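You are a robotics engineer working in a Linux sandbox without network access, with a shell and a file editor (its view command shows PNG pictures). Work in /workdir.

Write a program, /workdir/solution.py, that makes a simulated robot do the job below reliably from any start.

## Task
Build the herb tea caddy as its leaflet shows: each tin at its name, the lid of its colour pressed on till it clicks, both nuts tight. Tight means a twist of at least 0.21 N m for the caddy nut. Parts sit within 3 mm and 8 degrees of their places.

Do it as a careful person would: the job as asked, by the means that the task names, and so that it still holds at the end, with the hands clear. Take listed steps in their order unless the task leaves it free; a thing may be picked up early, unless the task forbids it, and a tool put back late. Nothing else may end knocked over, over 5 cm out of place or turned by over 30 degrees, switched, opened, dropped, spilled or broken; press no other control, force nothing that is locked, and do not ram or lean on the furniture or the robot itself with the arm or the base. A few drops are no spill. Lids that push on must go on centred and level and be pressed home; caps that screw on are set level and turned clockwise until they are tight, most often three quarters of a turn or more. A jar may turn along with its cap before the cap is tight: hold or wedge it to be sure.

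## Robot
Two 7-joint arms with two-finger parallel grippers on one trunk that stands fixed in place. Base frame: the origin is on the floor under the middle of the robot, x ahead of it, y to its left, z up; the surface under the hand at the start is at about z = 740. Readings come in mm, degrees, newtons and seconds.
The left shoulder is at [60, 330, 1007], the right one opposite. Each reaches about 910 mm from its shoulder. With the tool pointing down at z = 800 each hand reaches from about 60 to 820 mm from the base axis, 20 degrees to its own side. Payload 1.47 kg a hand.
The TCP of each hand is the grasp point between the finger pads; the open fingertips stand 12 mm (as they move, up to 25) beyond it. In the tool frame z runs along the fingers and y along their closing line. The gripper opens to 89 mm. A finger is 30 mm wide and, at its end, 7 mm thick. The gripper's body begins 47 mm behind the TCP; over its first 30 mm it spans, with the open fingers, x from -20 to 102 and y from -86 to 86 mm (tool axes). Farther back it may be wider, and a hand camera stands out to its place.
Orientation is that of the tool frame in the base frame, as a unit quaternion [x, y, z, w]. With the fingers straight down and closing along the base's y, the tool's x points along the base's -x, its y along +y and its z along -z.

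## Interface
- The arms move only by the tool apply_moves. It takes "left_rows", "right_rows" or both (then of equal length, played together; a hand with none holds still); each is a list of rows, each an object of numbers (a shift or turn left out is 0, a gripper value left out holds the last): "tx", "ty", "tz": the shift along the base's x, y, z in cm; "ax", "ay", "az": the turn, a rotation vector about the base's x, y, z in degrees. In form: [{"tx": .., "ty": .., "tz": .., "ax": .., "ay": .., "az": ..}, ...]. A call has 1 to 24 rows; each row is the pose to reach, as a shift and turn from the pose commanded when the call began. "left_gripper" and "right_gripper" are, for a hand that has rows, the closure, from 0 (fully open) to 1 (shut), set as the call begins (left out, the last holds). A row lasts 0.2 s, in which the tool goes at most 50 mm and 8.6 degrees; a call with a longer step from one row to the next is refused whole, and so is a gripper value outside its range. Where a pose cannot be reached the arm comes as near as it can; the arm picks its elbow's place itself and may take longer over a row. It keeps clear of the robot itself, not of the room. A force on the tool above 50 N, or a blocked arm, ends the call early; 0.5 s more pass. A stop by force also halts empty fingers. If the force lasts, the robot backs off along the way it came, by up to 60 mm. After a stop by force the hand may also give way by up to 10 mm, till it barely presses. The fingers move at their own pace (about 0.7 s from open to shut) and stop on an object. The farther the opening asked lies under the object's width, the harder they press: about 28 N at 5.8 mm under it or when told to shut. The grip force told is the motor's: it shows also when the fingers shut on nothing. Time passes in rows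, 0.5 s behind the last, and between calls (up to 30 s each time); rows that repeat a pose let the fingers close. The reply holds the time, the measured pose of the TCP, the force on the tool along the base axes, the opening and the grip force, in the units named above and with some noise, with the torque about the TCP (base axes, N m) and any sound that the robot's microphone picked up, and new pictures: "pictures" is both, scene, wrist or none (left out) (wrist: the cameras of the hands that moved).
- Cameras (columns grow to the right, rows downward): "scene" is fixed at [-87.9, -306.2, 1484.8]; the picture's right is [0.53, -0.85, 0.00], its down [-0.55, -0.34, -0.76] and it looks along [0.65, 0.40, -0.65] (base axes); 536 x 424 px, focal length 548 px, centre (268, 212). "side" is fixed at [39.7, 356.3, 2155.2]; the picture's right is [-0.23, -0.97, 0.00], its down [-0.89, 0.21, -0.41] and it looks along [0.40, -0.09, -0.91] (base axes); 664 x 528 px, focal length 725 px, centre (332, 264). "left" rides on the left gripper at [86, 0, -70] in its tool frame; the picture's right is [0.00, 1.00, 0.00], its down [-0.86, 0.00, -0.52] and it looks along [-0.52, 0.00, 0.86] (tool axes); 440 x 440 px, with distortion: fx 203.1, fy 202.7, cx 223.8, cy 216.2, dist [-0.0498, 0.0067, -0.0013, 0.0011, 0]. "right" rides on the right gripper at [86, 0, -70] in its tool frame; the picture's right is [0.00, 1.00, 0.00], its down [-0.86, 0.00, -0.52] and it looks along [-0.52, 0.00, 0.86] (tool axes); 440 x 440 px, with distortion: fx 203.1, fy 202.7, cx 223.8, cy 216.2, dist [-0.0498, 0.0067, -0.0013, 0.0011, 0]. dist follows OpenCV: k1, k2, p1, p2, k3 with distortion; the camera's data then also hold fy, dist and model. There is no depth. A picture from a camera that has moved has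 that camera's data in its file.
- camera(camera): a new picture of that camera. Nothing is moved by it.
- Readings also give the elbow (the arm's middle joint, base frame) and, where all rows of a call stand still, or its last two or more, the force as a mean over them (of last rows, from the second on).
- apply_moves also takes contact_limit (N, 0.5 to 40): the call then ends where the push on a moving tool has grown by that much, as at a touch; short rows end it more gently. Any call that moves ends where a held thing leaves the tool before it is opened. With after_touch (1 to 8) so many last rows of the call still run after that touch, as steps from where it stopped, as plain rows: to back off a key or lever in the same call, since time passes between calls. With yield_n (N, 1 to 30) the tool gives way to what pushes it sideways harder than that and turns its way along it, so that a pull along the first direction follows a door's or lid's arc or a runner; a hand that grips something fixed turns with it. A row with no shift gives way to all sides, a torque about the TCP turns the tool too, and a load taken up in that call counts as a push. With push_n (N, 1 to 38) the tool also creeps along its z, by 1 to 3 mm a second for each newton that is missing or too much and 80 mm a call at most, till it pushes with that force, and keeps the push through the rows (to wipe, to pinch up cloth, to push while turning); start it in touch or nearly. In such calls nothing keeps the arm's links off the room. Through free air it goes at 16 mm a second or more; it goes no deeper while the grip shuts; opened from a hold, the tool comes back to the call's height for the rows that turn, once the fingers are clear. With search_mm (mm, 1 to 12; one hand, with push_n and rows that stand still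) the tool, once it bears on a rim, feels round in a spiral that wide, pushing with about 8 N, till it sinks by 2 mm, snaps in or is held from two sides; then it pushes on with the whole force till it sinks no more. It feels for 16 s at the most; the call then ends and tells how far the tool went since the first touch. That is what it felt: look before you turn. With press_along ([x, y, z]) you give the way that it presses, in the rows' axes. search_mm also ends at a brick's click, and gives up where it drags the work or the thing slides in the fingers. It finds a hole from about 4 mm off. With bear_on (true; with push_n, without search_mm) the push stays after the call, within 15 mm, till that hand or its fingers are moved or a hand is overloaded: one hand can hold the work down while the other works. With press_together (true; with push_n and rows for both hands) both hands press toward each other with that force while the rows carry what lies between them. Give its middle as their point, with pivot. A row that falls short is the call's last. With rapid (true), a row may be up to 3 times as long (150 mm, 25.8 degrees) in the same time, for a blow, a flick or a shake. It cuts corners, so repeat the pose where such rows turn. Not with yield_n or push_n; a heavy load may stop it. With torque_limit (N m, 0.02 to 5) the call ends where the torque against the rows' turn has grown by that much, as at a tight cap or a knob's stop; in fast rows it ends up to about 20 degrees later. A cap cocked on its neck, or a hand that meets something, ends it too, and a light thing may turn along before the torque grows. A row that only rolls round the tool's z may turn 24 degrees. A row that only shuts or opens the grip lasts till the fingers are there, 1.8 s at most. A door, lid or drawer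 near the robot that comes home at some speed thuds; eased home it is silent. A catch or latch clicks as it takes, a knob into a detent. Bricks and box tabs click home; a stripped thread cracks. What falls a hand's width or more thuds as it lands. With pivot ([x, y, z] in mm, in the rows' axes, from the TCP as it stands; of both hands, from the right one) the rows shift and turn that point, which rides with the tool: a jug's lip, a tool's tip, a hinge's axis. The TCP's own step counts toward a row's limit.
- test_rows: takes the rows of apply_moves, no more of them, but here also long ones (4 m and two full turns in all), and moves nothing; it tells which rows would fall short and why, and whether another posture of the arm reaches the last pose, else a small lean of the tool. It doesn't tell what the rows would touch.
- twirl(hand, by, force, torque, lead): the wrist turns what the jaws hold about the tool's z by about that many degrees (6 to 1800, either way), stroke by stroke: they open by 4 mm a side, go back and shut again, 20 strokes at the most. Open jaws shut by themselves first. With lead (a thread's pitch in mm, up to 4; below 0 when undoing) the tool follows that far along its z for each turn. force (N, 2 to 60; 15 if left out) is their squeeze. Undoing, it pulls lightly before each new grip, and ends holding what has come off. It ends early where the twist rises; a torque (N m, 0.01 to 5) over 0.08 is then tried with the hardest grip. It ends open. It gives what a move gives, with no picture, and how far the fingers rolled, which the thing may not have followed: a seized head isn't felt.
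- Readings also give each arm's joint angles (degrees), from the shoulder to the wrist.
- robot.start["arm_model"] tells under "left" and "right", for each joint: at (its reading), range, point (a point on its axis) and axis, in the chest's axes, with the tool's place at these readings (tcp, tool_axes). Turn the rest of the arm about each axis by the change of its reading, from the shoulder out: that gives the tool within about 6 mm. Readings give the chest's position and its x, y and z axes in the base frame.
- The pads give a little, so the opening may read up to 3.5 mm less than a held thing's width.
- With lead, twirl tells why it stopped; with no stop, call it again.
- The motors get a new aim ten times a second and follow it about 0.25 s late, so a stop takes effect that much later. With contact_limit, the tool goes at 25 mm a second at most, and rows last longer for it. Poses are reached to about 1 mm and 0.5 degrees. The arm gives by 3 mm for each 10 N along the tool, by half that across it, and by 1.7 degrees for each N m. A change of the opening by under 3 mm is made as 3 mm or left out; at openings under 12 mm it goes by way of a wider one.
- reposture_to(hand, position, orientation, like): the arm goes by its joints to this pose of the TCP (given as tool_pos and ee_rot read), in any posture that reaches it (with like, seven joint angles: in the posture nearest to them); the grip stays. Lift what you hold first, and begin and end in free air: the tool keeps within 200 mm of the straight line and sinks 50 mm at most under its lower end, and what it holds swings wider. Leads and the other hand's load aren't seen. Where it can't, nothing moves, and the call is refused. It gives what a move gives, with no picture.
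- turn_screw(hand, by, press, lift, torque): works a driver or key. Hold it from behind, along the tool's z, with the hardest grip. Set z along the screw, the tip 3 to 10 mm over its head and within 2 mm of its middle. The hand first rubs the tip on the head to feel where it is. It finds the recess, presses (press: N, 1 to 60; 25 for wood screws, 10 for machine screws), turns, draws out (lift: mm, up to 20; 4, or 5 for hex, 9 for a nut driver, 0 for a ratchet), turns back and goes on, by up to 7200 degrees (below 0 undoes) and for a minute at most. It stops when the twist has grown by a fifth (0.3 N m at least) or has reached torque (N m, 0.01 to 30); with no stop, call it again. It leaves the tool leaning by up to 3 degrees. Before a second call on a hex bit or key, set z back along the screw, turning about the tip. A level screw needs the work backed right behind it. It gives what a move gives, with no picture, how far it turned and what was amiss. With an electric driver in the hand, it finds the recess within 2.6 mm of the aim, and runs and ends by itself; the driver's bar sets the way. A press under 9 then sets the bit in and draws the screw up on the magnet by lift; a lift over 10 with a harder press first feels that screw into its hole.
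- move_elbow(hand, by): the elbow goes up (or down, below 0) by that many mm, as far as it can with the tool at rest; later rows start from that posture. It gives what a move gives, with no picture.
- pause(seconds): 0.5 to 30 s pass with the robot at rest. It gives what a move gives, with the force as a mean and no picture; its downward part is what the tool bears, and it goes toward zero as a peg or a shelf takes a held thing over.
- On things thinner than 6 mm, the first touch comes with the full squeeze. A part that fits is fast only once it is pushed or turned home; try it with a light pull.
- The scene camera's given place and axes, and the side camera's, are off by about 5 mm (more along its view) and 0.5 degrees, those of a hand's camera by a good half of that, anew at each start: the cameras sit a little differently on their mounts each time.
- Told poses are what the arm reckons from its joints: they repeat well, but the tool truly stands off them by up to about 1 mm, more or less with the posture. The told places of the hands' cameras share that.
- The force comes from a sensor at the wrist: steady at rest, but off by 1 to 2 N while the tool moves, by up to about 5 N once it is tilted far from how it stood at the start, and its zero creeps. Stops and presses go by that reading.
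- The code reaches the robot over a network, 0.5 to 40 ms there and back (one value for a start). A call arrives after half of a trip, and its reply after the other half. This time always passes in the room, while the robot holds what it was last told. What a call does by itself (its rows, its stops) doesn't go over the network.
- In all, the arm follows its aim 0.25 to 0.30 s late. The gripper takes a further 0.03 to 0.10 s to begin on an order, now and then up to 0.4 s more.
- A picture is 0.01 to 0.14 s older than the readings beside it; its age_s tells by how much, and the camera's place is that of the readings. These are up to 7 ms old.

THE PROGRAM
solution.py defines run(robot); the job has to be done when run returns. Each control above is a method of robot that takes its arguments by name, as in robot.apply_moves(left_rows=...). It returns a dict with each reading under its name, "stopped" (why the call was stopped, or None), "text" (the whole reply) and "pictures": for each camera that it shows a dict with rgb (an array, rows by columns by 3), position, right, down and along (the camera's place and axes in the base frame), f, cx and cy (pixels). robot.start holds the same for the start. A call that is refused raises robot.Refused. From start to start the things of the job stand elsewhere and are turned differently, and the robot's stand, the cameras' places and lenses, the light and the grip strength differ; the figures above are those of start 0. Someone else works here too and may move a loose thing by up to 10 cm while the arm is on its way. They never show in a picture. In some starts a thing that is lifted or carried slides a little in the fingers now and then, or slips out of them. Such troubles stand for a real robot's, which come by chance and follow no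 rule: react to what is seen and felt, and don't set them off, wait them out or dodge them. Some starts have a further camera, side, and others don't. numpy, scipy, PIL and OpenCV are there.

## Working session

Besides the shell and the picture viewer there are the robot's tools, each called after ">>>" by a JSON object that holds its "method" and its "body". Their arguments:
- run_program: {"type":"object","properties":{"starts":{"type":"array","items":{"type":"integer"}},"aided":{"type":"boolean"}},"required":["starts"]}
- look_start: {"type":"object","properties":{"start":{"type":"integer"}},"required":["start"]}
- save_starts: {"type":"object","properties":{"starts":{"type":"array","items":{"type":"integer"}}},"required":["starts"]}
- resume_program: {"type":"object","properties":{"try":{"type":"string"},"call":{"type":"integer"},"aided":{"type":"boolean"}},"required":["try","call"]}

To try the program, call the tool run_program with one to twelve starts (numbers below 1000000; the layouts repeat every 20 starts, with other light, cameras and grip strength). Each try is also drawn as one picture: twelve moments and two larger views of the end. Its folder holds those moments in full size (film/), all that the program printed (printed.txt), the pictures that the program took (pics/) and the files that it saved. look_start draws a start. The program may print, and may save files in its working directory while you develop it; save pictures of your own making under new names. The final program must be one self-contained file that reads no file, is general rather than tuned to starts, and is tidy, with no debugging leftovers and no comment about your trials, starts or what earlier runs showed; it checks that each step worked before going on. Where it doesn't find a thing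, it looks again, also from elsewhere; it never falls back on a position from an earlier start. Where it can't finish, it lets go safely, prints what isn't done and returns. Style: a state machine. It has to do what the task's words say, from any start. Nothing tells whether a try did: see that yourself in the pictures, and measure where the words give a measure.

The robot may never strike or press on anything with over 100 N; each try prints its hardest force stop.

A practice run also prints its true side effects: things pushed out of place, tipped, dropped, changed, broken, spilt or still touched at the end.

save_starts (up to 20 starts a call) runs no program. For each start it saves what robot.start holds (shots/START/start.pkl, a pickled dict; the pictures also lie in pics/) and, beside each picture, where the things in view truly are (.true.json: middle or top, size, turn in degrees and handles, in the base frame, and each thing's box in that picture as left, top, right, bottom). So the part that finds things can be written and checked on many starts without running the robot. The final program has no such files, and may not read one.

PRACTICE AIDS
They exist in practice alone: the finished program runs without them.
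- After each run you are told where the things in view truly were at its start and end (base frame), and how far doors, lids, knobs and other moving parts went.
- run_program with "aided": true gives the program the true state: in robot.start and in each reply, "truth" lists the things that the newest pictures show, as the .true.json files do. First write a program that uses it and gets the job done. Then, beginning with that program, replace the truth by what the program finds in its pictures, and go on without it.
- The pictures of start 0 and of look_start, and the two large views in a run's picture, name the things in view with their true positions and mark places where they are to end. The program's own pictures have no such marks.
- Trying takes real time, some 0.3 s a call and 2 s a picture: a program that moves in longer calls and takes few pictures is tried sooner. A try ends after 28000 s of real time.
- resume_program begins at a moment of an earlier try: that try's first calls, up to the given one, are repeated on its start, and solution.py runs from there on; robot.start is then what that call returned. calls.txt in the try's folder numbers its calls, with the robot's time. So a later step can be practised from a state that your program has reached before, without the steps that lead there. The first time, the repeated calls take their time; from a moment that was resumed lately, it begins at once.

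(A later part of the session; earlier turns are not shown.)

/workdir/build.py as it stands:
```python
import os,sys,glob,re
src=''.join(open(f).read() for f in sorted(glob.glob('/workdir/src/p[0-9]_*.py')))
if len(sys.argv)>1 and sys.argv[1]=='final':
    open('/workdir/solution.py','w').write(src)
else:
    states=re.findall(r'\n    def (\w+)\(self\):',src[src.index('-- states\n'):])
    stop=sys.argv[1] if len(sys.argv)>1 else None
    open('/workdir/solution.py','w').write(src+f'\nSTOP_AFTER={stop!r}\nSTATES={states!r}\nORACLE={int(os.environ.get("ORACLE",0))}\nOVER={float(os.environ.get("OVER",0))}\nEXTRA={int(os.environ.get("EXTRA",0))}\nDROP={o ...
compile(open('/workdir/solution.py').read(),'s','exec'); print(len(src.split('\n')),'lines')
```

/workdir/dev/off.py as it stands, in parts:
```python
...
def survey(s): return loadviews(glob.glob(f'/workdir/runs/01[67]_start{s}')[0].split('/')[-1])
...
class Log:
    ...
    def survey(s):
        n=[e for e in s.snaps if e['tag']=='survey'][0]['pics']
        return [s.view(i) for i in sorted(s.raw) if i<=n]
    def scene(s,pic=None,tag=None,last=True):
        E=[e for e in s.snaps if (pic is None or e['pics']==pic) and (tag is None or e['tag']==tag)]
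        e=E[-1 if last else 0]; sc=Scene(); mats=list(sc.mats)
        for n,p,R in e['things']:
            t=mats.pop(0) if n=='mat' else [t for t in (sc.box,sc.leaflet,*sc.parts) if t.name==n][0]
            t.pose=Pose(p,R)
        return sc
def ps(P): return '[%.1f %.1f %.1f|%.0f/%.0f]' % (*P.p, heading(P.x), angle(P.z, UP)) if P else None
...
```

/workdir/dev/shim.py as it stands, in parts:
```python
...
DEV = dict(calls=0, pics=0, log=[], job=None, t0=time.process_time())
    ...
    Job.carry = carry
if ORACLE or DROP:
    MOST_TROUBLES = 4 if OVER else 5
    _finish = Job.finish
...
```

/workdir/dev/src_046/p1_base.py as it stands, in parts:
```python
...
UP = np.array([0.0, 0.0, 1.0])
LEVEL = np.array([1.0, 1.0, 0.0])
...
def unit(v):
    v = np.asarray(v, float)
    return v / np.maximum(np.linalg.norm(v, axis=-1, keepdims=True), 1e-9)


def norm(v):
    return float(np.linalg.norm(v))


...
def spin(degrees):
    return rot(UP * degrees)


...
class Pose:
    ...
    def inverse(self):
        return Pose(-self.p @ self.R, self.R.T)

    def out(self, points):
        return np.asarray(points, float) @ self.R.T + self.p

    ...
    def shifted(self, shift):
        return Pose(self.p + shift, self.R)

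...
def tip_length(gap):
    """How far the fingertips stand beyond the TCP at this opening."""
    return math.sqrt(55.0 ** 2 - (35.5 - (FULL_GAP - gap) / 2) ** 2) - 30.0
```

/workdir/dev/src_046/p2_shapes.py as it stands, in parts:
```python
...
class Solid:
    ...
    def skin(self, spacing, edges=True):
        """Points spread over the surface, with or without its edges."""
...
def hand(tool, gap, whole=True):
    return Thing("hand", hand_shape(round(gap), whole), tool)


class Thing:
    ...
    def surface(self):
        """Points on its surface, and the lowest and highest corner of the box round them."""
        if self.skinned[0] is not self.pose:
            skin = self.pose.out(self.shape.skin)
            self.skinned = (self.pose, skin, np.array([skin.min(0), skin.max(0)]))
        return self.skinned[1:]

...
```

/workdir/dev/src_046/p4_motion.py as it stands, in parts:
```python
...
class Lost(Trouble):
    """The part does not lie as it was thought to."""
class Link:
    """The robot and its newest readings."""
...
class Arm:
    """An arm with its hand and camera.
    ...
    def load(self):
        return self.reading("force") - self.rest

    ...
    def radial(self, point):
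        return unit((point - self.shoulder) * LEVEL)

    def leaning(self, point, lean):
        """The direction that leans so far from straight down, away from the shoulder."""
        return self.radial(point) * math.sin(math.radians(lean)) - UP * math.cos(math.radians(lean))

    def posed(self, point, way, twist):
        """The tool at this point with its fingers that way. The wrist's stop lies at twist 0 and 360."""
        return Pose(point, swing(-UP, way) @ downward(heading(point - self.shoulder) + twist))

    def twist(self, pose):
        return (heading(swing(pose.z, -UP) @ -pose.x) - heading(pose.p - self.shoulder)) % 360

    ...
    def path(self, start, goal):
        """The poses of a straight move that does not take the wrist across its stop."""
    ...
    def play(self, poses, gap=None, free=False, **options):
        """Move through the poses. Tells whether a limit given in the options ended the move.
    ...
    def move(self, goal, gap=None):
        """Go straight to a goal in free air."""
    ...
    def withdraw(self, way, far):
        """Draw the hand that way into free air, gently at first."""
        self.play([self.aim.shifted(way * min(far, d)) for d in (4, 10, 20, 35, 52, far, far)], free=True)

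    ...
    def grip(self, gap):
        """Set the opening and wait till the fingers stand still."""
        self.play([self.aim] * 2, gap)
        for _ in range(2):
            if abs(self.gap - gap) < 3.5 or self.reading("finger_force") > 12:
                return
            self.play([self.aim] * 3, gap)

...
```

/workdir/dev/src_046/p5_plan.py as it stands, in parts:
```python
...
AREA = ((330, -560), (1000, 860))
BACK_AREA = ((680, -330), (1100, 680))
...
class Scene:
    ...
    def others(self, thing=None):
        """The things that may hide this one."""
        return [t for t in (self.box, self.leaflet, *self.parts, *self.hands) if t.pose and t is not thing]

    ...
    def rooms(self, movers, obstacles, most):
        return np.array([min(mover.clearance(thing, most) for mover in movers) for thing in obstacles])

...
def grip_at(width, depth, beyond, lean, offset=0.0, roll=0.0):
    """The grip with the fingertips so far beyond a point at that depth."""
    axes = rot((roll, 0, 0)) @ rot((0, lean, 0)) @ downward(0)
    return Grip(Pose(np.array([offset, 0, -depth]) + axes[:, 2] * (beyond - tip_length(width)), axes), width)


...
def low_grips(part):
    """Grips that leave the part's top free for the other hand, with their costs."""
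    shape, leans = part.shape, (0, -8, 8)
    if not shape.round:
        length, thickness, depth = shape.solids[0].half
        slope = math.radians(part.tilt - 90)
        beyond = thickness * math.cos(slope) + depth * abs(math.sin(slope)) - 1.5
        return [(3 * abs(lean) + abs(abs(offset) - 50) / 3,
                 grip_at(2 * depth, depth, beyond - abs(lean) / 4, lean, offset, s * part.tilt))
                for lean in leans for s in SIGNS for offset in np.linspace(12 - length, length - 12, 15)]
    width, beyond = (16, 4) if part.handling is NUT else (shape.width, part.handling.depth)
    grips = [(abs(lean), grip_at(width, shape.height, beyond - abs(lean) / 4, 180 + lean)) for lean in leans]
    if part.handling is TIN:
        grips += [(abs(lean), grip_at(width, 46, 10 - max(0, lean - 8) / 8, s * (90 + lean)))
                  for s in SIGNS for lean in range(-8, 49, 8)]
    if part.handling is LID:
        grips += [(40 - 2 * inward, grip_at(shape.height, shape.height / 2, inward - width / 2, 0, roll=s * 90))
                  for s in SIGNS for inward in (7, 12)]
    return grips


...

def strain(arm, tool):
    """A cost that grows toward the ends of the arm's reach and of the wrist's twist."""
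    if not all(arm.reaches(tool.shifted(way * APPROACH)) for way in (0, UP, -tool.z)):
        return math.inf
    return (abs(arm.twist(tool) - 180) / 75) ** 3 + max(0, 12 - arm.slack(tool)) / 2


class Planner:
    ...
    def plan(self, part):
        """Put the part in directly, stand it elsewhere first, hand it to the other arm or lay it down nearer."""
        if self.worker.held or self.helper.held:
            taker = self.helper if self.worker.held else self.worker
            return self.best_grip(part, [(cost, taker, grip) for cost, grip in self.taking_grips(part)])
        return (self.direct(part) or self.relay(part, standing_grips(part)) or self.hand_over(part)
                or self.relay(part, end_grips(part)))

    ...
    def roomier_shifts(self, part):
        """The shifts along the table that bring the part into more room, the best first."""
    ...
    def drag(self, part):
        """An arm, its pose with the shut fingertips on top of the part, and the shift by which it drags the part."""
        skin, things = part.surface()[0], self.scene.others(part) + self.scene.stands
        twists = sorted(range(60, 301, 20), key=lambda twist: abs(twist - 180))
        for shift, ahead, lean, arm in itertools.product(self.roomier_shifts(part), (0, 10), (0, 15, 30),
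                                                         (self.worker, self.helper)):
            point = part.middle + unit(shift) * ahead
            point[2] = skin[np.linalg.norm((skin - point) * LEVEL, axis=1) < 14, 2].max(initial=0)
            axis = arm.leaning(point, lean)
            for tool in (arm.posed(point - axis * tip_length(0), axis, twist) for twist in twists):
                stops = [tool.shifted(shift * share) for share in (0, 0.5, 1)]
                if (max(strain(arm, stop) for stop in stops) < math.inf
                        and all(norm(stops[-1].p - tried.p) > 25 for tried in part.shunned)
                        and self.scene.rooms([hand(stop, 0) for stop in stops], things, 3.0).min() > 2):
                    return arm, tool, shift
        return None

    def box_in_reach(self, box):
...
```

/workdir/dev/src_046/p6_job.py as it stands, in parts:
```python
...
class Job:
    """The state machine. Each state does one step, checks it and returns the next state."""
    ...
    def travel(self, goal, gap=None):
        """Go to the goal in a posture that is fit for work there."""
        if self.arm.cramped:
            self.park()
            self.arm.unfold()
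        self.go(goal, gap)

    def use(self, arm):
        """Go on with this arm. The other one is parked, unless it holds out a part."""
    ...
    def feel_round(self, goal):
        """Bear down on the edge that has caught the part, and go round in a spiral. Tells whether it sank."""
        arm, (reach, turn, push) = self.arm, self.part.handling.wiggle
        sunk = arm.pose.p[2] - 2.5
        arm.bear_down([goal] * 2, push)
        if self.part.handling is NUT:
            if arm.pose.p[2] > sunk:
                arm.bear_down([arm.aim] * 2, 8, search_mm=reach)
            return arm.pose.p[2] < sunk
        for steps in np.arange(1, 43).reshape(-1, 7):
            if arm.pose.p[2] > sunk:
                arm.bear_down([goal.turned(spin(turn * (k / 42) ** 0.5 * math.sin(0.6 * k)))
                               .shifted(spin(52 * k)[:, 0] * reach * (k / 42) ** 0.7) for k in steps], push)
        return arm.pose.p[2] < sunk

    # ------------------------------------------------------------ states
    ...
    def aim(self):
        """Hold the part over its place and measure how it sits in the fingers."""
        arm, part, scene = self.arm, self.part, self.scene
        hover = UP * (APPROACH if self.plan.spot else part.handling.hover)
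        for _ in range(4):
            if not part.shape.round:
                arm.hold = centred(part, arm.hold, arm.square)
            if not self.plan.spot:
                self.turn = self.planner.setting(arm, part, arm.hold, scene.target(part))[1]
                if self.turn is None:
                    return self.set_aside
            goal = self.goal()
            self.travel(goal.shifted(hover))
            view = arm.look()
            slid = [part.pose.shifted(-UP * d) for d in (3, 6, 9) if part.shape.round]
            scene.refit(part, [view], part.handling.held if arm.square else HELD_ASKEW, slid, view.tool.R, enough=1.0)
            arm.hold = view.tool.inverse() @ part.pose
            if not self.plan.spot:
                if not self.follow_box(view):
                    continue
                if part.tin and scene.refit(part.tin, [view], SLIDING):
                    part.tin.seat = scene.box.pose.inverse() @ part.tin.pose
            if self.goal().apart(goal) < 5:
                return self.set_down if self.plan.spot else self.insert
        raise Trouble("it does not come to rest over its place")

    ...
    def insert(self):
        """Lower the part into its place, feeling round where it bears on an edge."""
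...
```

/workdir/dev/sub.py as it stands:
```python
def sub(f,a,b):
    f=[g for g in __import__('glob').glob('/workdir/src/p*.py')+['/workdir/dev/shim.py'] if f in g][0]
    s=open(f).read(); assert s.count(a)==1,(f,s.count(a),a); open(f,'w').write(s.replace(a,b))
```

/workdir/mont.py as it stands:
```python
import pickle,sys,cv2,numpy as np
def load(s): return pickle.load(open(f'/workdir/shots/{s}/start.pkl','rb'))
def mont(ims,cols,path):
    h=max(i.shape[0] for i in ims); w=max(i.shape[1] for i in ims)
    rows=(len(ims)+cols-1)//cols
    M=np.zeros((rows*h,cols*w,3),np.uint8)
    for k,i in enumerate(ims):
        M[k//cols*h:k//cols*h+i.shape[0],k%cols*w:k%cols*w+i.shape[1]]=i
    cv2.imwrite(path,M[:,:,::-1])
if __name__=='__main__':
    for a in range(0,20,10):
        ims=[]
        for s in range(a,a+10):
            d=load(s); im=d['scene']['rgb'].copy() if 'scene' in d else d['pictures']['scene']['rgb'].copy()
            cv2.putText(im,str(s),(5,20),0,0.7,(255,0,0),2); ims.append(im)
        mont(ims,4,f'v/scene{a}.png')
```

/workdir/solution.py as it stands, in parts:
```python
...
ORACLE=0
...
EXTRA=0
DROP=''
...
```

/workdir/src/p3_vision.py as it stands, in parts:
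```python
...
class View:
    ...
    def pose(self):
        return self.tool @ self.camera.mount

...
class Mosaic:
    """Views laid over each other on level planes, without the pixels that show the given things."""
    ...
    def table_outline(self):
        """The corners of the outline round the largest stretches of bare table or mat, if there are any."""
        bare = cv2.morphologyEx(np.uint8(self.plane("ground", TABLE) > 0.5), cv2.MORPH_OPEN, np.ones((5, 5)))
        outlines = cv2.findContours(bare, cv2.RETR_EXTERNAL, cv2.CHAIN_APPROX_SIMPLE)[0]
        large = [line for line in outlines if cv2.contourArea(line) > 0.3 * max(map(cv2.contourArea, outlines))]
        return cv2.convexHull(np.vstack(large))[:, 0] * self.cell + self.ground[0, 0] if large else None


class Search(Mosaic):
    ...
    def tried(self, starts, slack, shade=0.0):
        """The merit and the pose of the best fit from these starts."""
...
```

```bash
cd /workdir; for f in runs/04[0-5]*/printed.txt runs/03*/printed.txt; do grep -aq "  DRAG" $f && { echo == $f; grep -a -A14 "  DRAG" $f | grep -a "DRAG\|push_n\|TOUCH\|find \|refit .*(1)" | cut -c1-150 | head -24; }; done 2>/dev/null | head -120
```

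```text
== runs/045_start220/printed.txt
  DRAG: orange lid  (call 602, pic 134, clock 1173, cpu 277)
    refit orange lid v135(1) ok e0.92 c0.94 d[ 1.4 -0.4 -0. ] r[-0.1  0.   0. ] -> [619.4 150.3 756.4|1.2/5.8]
    find orange lid e0.88 c0.93 [618.2 151.1 753.1|1.0/8.6] 19s
  DRAG: handle  (call 875, pic 208, clock 1809, cpu 415)
    refit handle v209(1) ok e0.66 c0.77 d[-0.3 -0.4 -0. ] r[-0. -0. -0.] -> [850.4 523.1 749.0|-116.3/102.7]
      #880 l n15 {'contact_limit': 2.5} -> [828.8 522.9 787.7|14.2/29.9] F[-0.4, 1.1, -0.1] T-0.06 g0.0/22 stopped in row 10 (left hand): TOUCH
      #881 l n22 {'push_n': 4} -> [787.2 444.8 770.0|14.2/30.1] F[1.3, 2.6, 2.3] T-0.04 g0.0/23 
      #882 l n2 {'push_n': 4} -> [782.2 437.5 781.3|14.2/29.9] F[0.6, 2.2, 1.0] T-0.04 g0.0/23 
  DRAG: handle  (call 889, pic 212, clock 1863, cpu 440)
    refit handle v213(1) ok e0.65 c0.82 d[ 0.3  0.3 -0. ] r[-0.  -0.   0.1] -> [853.2 474.5 748.8|56.7/103.5]
      #894 l n15 {'contact_limit': 2.5} -> [831.9 475.5 789.1|10.7/30.0] F[-0.2, 1.1, 0.0] T-0.04 g0.0/21 stopped in row 10 (left hand): TOUCH
      #895 l n9 {'push_n': 4} -> [814.2 489.0 772.5|10.7/30.1] F[-0.5, 1.2, -0.1] T-0.07 g0.0/20 
  DRAG: handle  (call 902, pic 216, clock 1915, cpu 460)
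    refit handle v217(1) ok e0.58 c0.81 d[-0.2 -0.3 -0. ] r[-0.  0. -0.] -> [856.6 474.4 748.8|56.5/102.7]
      #907 l n15 {'contact_limit': 2.5} -> [836.5 475.6 787.8|10.5/30.0] F[-0.3, 1.1, -0.2] T-0.05 g0.0/22 stopped in row 10 (left hand): TOUCH
      #908 l n22 {'push_n': 4} -> [776.4 414.3 770.0|10.6/30.7] F[1.7, 3.7, 4.4] T-0.06 g0.0/23 
      #909 l n2 {'push_n': 4} -> [769.3 406.0 782.2|10.6/30.4] F[1.3, 2.2, 2.6] T-0.05 g0.0/23 
  DRAG: handle  (call 916, pic 220, clock 1966, cpu 485)
    refit handle v221(1) ok e0.78 c0.92 d[-0.2 -0.4 -0. ] r[ 0. -0. -0.] -> [846.7 433.8 748.9|51.9/102.8]
      #921 l n15 {'contact_limit': 2.5} -> [826.6 430.1 788.4|7.5/15.0] F[0.1, 1.0, -0.4] T-0.01 g0.0/22 stopped in row 11 (left hand): TOUCH
      #922 l n18 {'push_n': 4} -> [777.8 379.5 782.1|7.5/15.2] F[0.2, 1.1, 2.8] T-0.02 g0.0/23 
== runs/045_start223/printed.txt
  DRAG: first nut  (call 847, pic 183, clock 1777, cpu 423)
    refit first nut v184(1) ok e0.81 c0.28 d[-0.7  0.4 -0. ] r[-0.  0.  0.] -> [429.3 294.0 740.5|36.8/177.8]
      #853 l n15 {'contact_limit': 2.5} -> [420.8 303.7 777.6|-4.3/14.9] F[-1.2, -0.6, 0.2] T0.01 g0.0/22 stops so far: 1|stopped in row 12 (left hand
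      #854 l n13 {'push_n': 4} -> [410.0 346.2 767.5|-4.3/15.0] F[-0.7, -3.1, 3.6] T0.03 g0.0/23 stops so far: 1
  DRAG: first nut  (call 868, pic 187, clock 1820, cpu 446)
    refit first nut v188(1) ok e0.80 c0.87 d[ 0.  -0.2 -0. ] r[-0.   0.1 -0. ] -> [431.7 292.5 741.4|17.4/174.0]
      #876 l n15 {'contact_limit': 2.5} -> [417.0 304.3 776.9|18.3/30.3] F[-1.2, -0.5, -0.2] T0.02 g0.0/23 stops so far: 1|stopped in row 13 (left han
      #877 l n18 {'push_n': 4} -> [398.3 372.3 768.7|18.4/30.4] F[-1.4, -3.2, 4.2] T0.05 g0.0/22 stops so far: 1
  DRAG: first nut  (call 899, pic 194, clock 1933, cpu 478)
    refit first nut v195(1) ok e0.45 c0.69 d[-6.2 -7.5 -0. ] r[-0.7 -0.7  5.3] -> [635.9 179.9 831.3|42.4/78.9]
    find first nut e0.74 c0.95 [450.1 300.5 760.9|99.9/82.0] 11s
  DRAG: first nut  (call 912, pic 198, clock 1960, cpu 491)
    refit first nut v199(1) FAIL e0.24 c0.08 d[0. 0. 0.] r[0. 0. 0.] -> [450.1 300.5 760.9|99.9/82.0]
  DRAG: first nut  (call 924, pic 202, clock 1994, cpu 502)
    refit first nut v203(1) ok e0.83 c0.88 d[-0.6  0.2 -0. ] r[-0.3 -0.  -0. ] -> [432.2 293.4 754.8|-2.0/6.1]
      #929 l n15 {'contact_limit': 2.5} -> [414.5 301.6 775.3|18.1/30.2] F[-1.9, -0.5, -0.4] T0.03 g0.0/23 stops so far: 1|stopped in row 13 (left han
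      #930 l n13 {'push_n': 4} -> [383.7 332.6 768.7|18.3/30.2] F[0.3, -2.6, 4.3] T0.03 g0.0/23 stops so far: 1
== runs/045_start224/printed.txt
  DRAG: first nut  (call 807, pic 181, clock 1589, cpu 327)
    refit first nut v182(1) ok e0.50 c0.97 d[-1.4  2.   0. ] r[-0.   4.6 -7.6] -> [606.7 184.5 818.1|-10.6/121.2]
      #815 r n15 {'contact_limit': 2.5} -> [609.4 178.2 846.5|-1.9/30.1] F[-0.7, 0.1, 0.0] T-0.03 g0.0/23 stopped in row 15 (right hand): TOUCH
      #816 r n22 {'push_n': 4} -> [670.0 110.5 818.4|-1.9/30.1] F[-0.8, 0.6, -0.4] T-0.05 g0.0/23 
      #817 r n2 {'push_n': 4} -> [676.1 104.4 842.1|-1.9/30.1] F[-0.8, 0.3, -0.7] T-0.04 g0.0/23 
  DRAG: first nut  (call 844, pic 191, clock 1723, cpu 385)
    refit first nut v192(1) ok e0.46 c0.92 d[0. 0. 0.] r[0. 0. 0.] -> [610.5 192.9 828.7|76.9/72.0]
  DRAG: first nut  (call 862, pic 195, clock 1789, cpu 413)
    refit first nut v196(1) ok e0.56 c1.00 d[-3.9 -1.8  0. ] r[ 0.5 -1.4  4.2] -> [602.9 171.7 833.9|88.8/70.6]
    find first nut e0.46 c0.99 [609.7 160.2 827.1|-134.1/38.1] 25s
  DRAG: first nut  (call 874, pic 199, clock 1841, cpu 443)
    refit first nut v200(1) ok e0.35 c1.00 d[ 2.9  5.5 -0. ] r[-0.7 -0.9 -0.9] -> [612.5 165.8 827.1|-134.1/38.1]
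      #882 r n15 {'contact_limit': 2.5} -> [602.0 156.2 846.4|41.5/30.1] F[-0.2, 0.4, 0.3] T-0.01 g0.0/21 stopped in row 15 (right hand): TOUCH
      #883 r n22 {'push_n': 4} -> [535.2 88.9 805.5|42.0/29.8] F[-0.7, 0.6, -1.1] T-0.05 g0.0/19 
      #884 r n2 {'push_n': 4} -> [528.8 83.3 842.1|42.0/29.8] F[-0.4, 0.6, -0.5] T-0.04 g0.0/20 
  DRAG: first nut  (call 894, pic 203, clock 1917, cpu 474)
    refit first nut v204(1) ok e0.64 c0.43 d[ 3.9 -7.4 -0. ] r[-0.7 -2.8 -7.7] -> [587.1 147.6 825.4|-101.4/110.8]
    find first nut e0.57 c0.80 [590.4 149.7 815.7|80.1/91.4] 24s
== runs/045_start235/printed.txt
  DRAG: first nut  (call 732, pic 160, clock 1324, cpu 198)
    refit first nut v161(1) ok e0.81 c0.85 d[-0.  0.  0.] r[-0.   0.  -1.7] -> [665.0 253.7 753.8|-112.5/90.2]
      #737 l n15 {'contact_limit': 2.5} -> [658.4 256.6 791.0|-7.0/0.2] F[0.5, -0.2, 1.2] T0.00 g0.0/23 stopped in row 12 (left hand): TOUCH
      #738 l n9 {'push_n': 4} -> [684.1 255.7 792.5|-7.0/0.3] F[0.6, -0.9, 3.6] T0.01 g0.0/23 
== runs/045_start237/printed.txt
  DRAG: green lid  (call 409, pic 97, clock 778, cpu 200)
    refit green lid v98(1) ok e0.77 c0.89 d[ 0.2 -0.2 -0. ] r[0.  0.  0.1] -> [499.7 81.9 763.3|-119.2/106.4]
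      #414 l n15 {'contact_limit': 2.5} -> [497.4 75.1 814.2|-30.4/0.2] F[-0.1, -0.4, 1.5] T0.01 g0.0/21 stopped in row 13 (left hand): TOUCH
      #415 l n22 {'push_n': 4} -> [451.2 -4.2 800.8|-29.9/0.2] F[0.6, -0.8, 1.1] T0.01 g0.0/20 
      #416 l n2 {'push_n': 4} -> [447.1 -11.6 806.9|-29.9/0.2] F[0.9, -0.4, 1.3] T0.01 g0.0/20 
```

```bash
cd /workdir; export OMP_NUM_THREADS=1 OPENBLAS_NUM_THREADS=1; rm -rf dev/src_047; cp -r src dev/src_047; cat > /tmp/e.py <<'E'
import sys; sys.path.insert(0,'dev')
from sub import sub
sub('p6','''            slid = [part.pose.shifted(-UP * d) for d in (3, 6, 9) if part.shape.round]
''','''            slid = [part.pose.shifted(-UP * d) for d in np.arange(3, 4 + 0.6 * part.shape.height, 3) if part.shape.round]
''')
sub('p6','''                               .shifted(spin(52 * k)[:, 0] * reach * (k / 42) ** 0.7) for k in steps], push)
        return arm.pose.p[2] < sunk
''','''                               .shifted(spin(52 * k)[:, 0] * reach * (k / 42) ** 0.7) for k in steps], push)
        return arm.pose.p[2] < sunk + 1
''')
sub('p5','''        return [(3 * abs(lean) + abs(abs(offset) - 50) / 3,
                 grip_at(2 * depth, depth, beyond - abs(lean) / 4, lean, offset, s * part.tilt))
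                for lean in leans for s in SIGNS for offset in np.linspace(12 - length, length - 12, 15)]
''','''        rolls, offsets = (0,) if shape.slots else part.handling.rolls, np.linspace(12 - length, length - 12, 15)
        return [(3 * abs(lean) + 4 * abs(roll) + abs(abs(offset) - 50) / 3,
                 grip_at(2 * depth, depth, beyond - abs(lean) / 4 - abs(roll) / 3, lean, offset, s * part.tilt + roll))
                for lean, roll, s, offset in itertools.product(leans, rolls, SIGNS, offsets)]
''')
sub('p5','''        skin, things = part.surface()[0], self.scene.others(part) + self.scene.stands
        twists = sorted(range(60, 301, 20), key=lambda twist: abs(twist - 180))
        for shift, ahead, lean, arm in itertools.product(self.roomier_shifts(part), (0, 10), (0, 15, 30),
                                                         (self.worker, self.helper)):
            point = part.middle + unit(shift) * ahead
            point[2] = skin[np.linalg.norm((skin - point) * LEVEL, axis=1) < 14, 2].max(initial=0)
            axis = arm.leaning(point, lean)
            for tool in (arm.posed(point - axis * tip_length(0), axis, twist) for twist in twists):
                stops = [tool.shifted(shift * share) for share in (0, 0.5, 1)]
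                if (max(strain(arm, stop) for stop in stops) < math.inf
                        and all(norm(stops[-1].p - tried.p) > 25 for tried in part.shunned)
                        and self.scene.rooms([hand(stop, 0) for stop in stops], things, 3.0).min() > 2):
                    return arm, tool, shift
        return None
''','''        skin, things = part.surface()[0], self.scene.others(part) + self.scene.stands
        twists = sorted(range(60, 301, 20), key=lambda twist: abs(twist - 180))
        for shift, aside, lean, arm in itertools.product(self.roomier_shifts(part), (0, 1, -1), (0, 15, 30, 45),
                                                         (self.worker, self.helper)):
            point = part.middle + aside * (unit(shift) * 10 if part.shape.round else part.pose.x * 45)
            point[2] = skin[np.linalg.norm((skin - point) * LEVEL, axis=1) < 14, 2].max(initial=0)
            for tool in (arm.posed(point, arm.leaning(point, lean), twist) for twist in twists):
                tool = tool.shifted(point - lowest_tip(tool))
                stops = [tool.shifted(shift * share) for share in (0, 0.5, 1)]
                if (all(strain(arm, stop) < math.inf for stop in stops)
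                        and all(norm(stops[-1].p - tried.p) > 25 for tried in part.shunned)
                        and self.scene.rooms([hand(stop, 0) for stop in stops], things, 3.0).min() > 2):
                    return arm, tool, shift
        return None
''')
sub('p5','''def strain(arm, tool):''','''def lowest_tip(tool):
    """The point of the shut fingers' ends that meets a level surface first."""
    across = np.clip(-tool.R[2, :2] * 10, -1, 1) * (15, 7)
    return tool.out((*across, tip_length(0)))


def strain(arm, tool):''')
E
python /tmp/e.py; awk 'length>120{print FILENAME": "FNR}' src/*.py
cat > /tmp/c.py <<'E'
exec(open('/workdir/dev/off.py').read())
class R:
    start=pickle.load(open('/workdir/shots/0/start.pkl','rb'))
link=Link(R); left,right=Arm(link,'left'),Arm(link,'right')
L=Log('047_start173'); sc=L.scene(pic=135,tag='search')
sc.outline=Mosaic(L.survey(), [], (AREA[0], np.maximum(AREA[1], BACK_AREA[1])), 3.0).table_outline()
for p in sc.parts:
    if p.name=='handle': part=p; break
    p.done=True; p.seat=sc.box.pose.inverse()@p.pose
pl=Planner(sc,left,right); print([ps(m.pose) for m in sc.mats], ps(sc.leaflet.pose))
for i in range(5):
    t=time.time(); plan=pl.plan(part); print(ps(part.pose),'dist %.0f'%norm((part.middle-left.shoulder)*LEVEL),'%.1fs'%(time.time()-t))
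    if plan:
        tool=part.pose@plan.grip; print('plan',plan.arm.name,ps(tool),plan.gap,plan.cost,plan.grip.p); break
    t=time.time(); arm,tool,shift=pl.drag(part); print('drag',ps(tool),shift,arm.twist(tool),lowest_tip(tool),part.middle,'%.1fs'%(time.time()-t)); part.pose=part.pose.shifted(shift)
E
python /tmp/c.py
```

```text
src/p6_job.py: 430
['[629.5 519.9 749.1|2/0]', '[633.1 -97.7 750.9|0/1]'] [822.4 105.5 744.8|1/0]
[845.8 663.4 748.9|134/97] dist 846 0.1s
drag [834.1 655.5 787.5|23/135] [-67.6  18.1   0. ] 180.0 [840.2 658.  759.7] [840.2 658.  749.9] 0.2s
[778.1 681.5 748.9|134/97] dist 792 0.1s
plan left [731.3 711.4 770.4|-46/166] 22.6 130.71050213409384 [ 54.   19.9 -15.4]
```

```bash
cd /workdir; export OMP_NUM_THREADS=1 OPENBLAS_NUM_THREADS=1; cat > /tmp/e.py <<'E'
import sys; sys.path.insert(0,'dev')
from sub import sub
sub('p6','''            slid = [part.pose.shifted(-UP * d) for d in np.arange(3, 4 + 0.6 * part.shape.height, 3) if part.shape.round]
''','''            slides = np.arange(3, 4 + 0.6 * part.shape.height, 3) if part.shape.round else ()
            slid = [part.pose.shifted(-UP * down) for down in slides]
''')
s=open('dev/shim.py').read()
s=s.replace('''if ORACLE or DROP:
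''','''if EXTRA == 3:
    _locate = Job.locate
    def locate(self):
        part = self.part
        if part.name != 'handle' or hasattr(part, 'dropped'): return _locate(self)
        part.dropped = True; self.use(self.left); arm = self.arm
        out = part.pose.y * np.sign(part.pose.y @ arm.radial(part.pose.p))
        way = arm.leaning(part.middle, 45); tool = arm.posed(part.middle, way, 180)
        tool = tool.shifted(part.middle - out * 32 - way * tip_length(0))
        self.travel(tool.shifted(-way * 70), 0); arm.move(tool)
        arm.play([tool.shifted(out * d) for d in range(10, 71, 10)]); arm.withdraw(-way, 80)
        DEV.setdefault('troubles', []).append('TOPPLE')
        raise Lost('toppled')
    Job.locate = locate
if ORACLE or DROP:
''')
open('dev/shim.py','w').write(s)
E
python /tmp/e.py; EXTRA=3 ONLY=handle python build.py
```

```text
2309 lines
```

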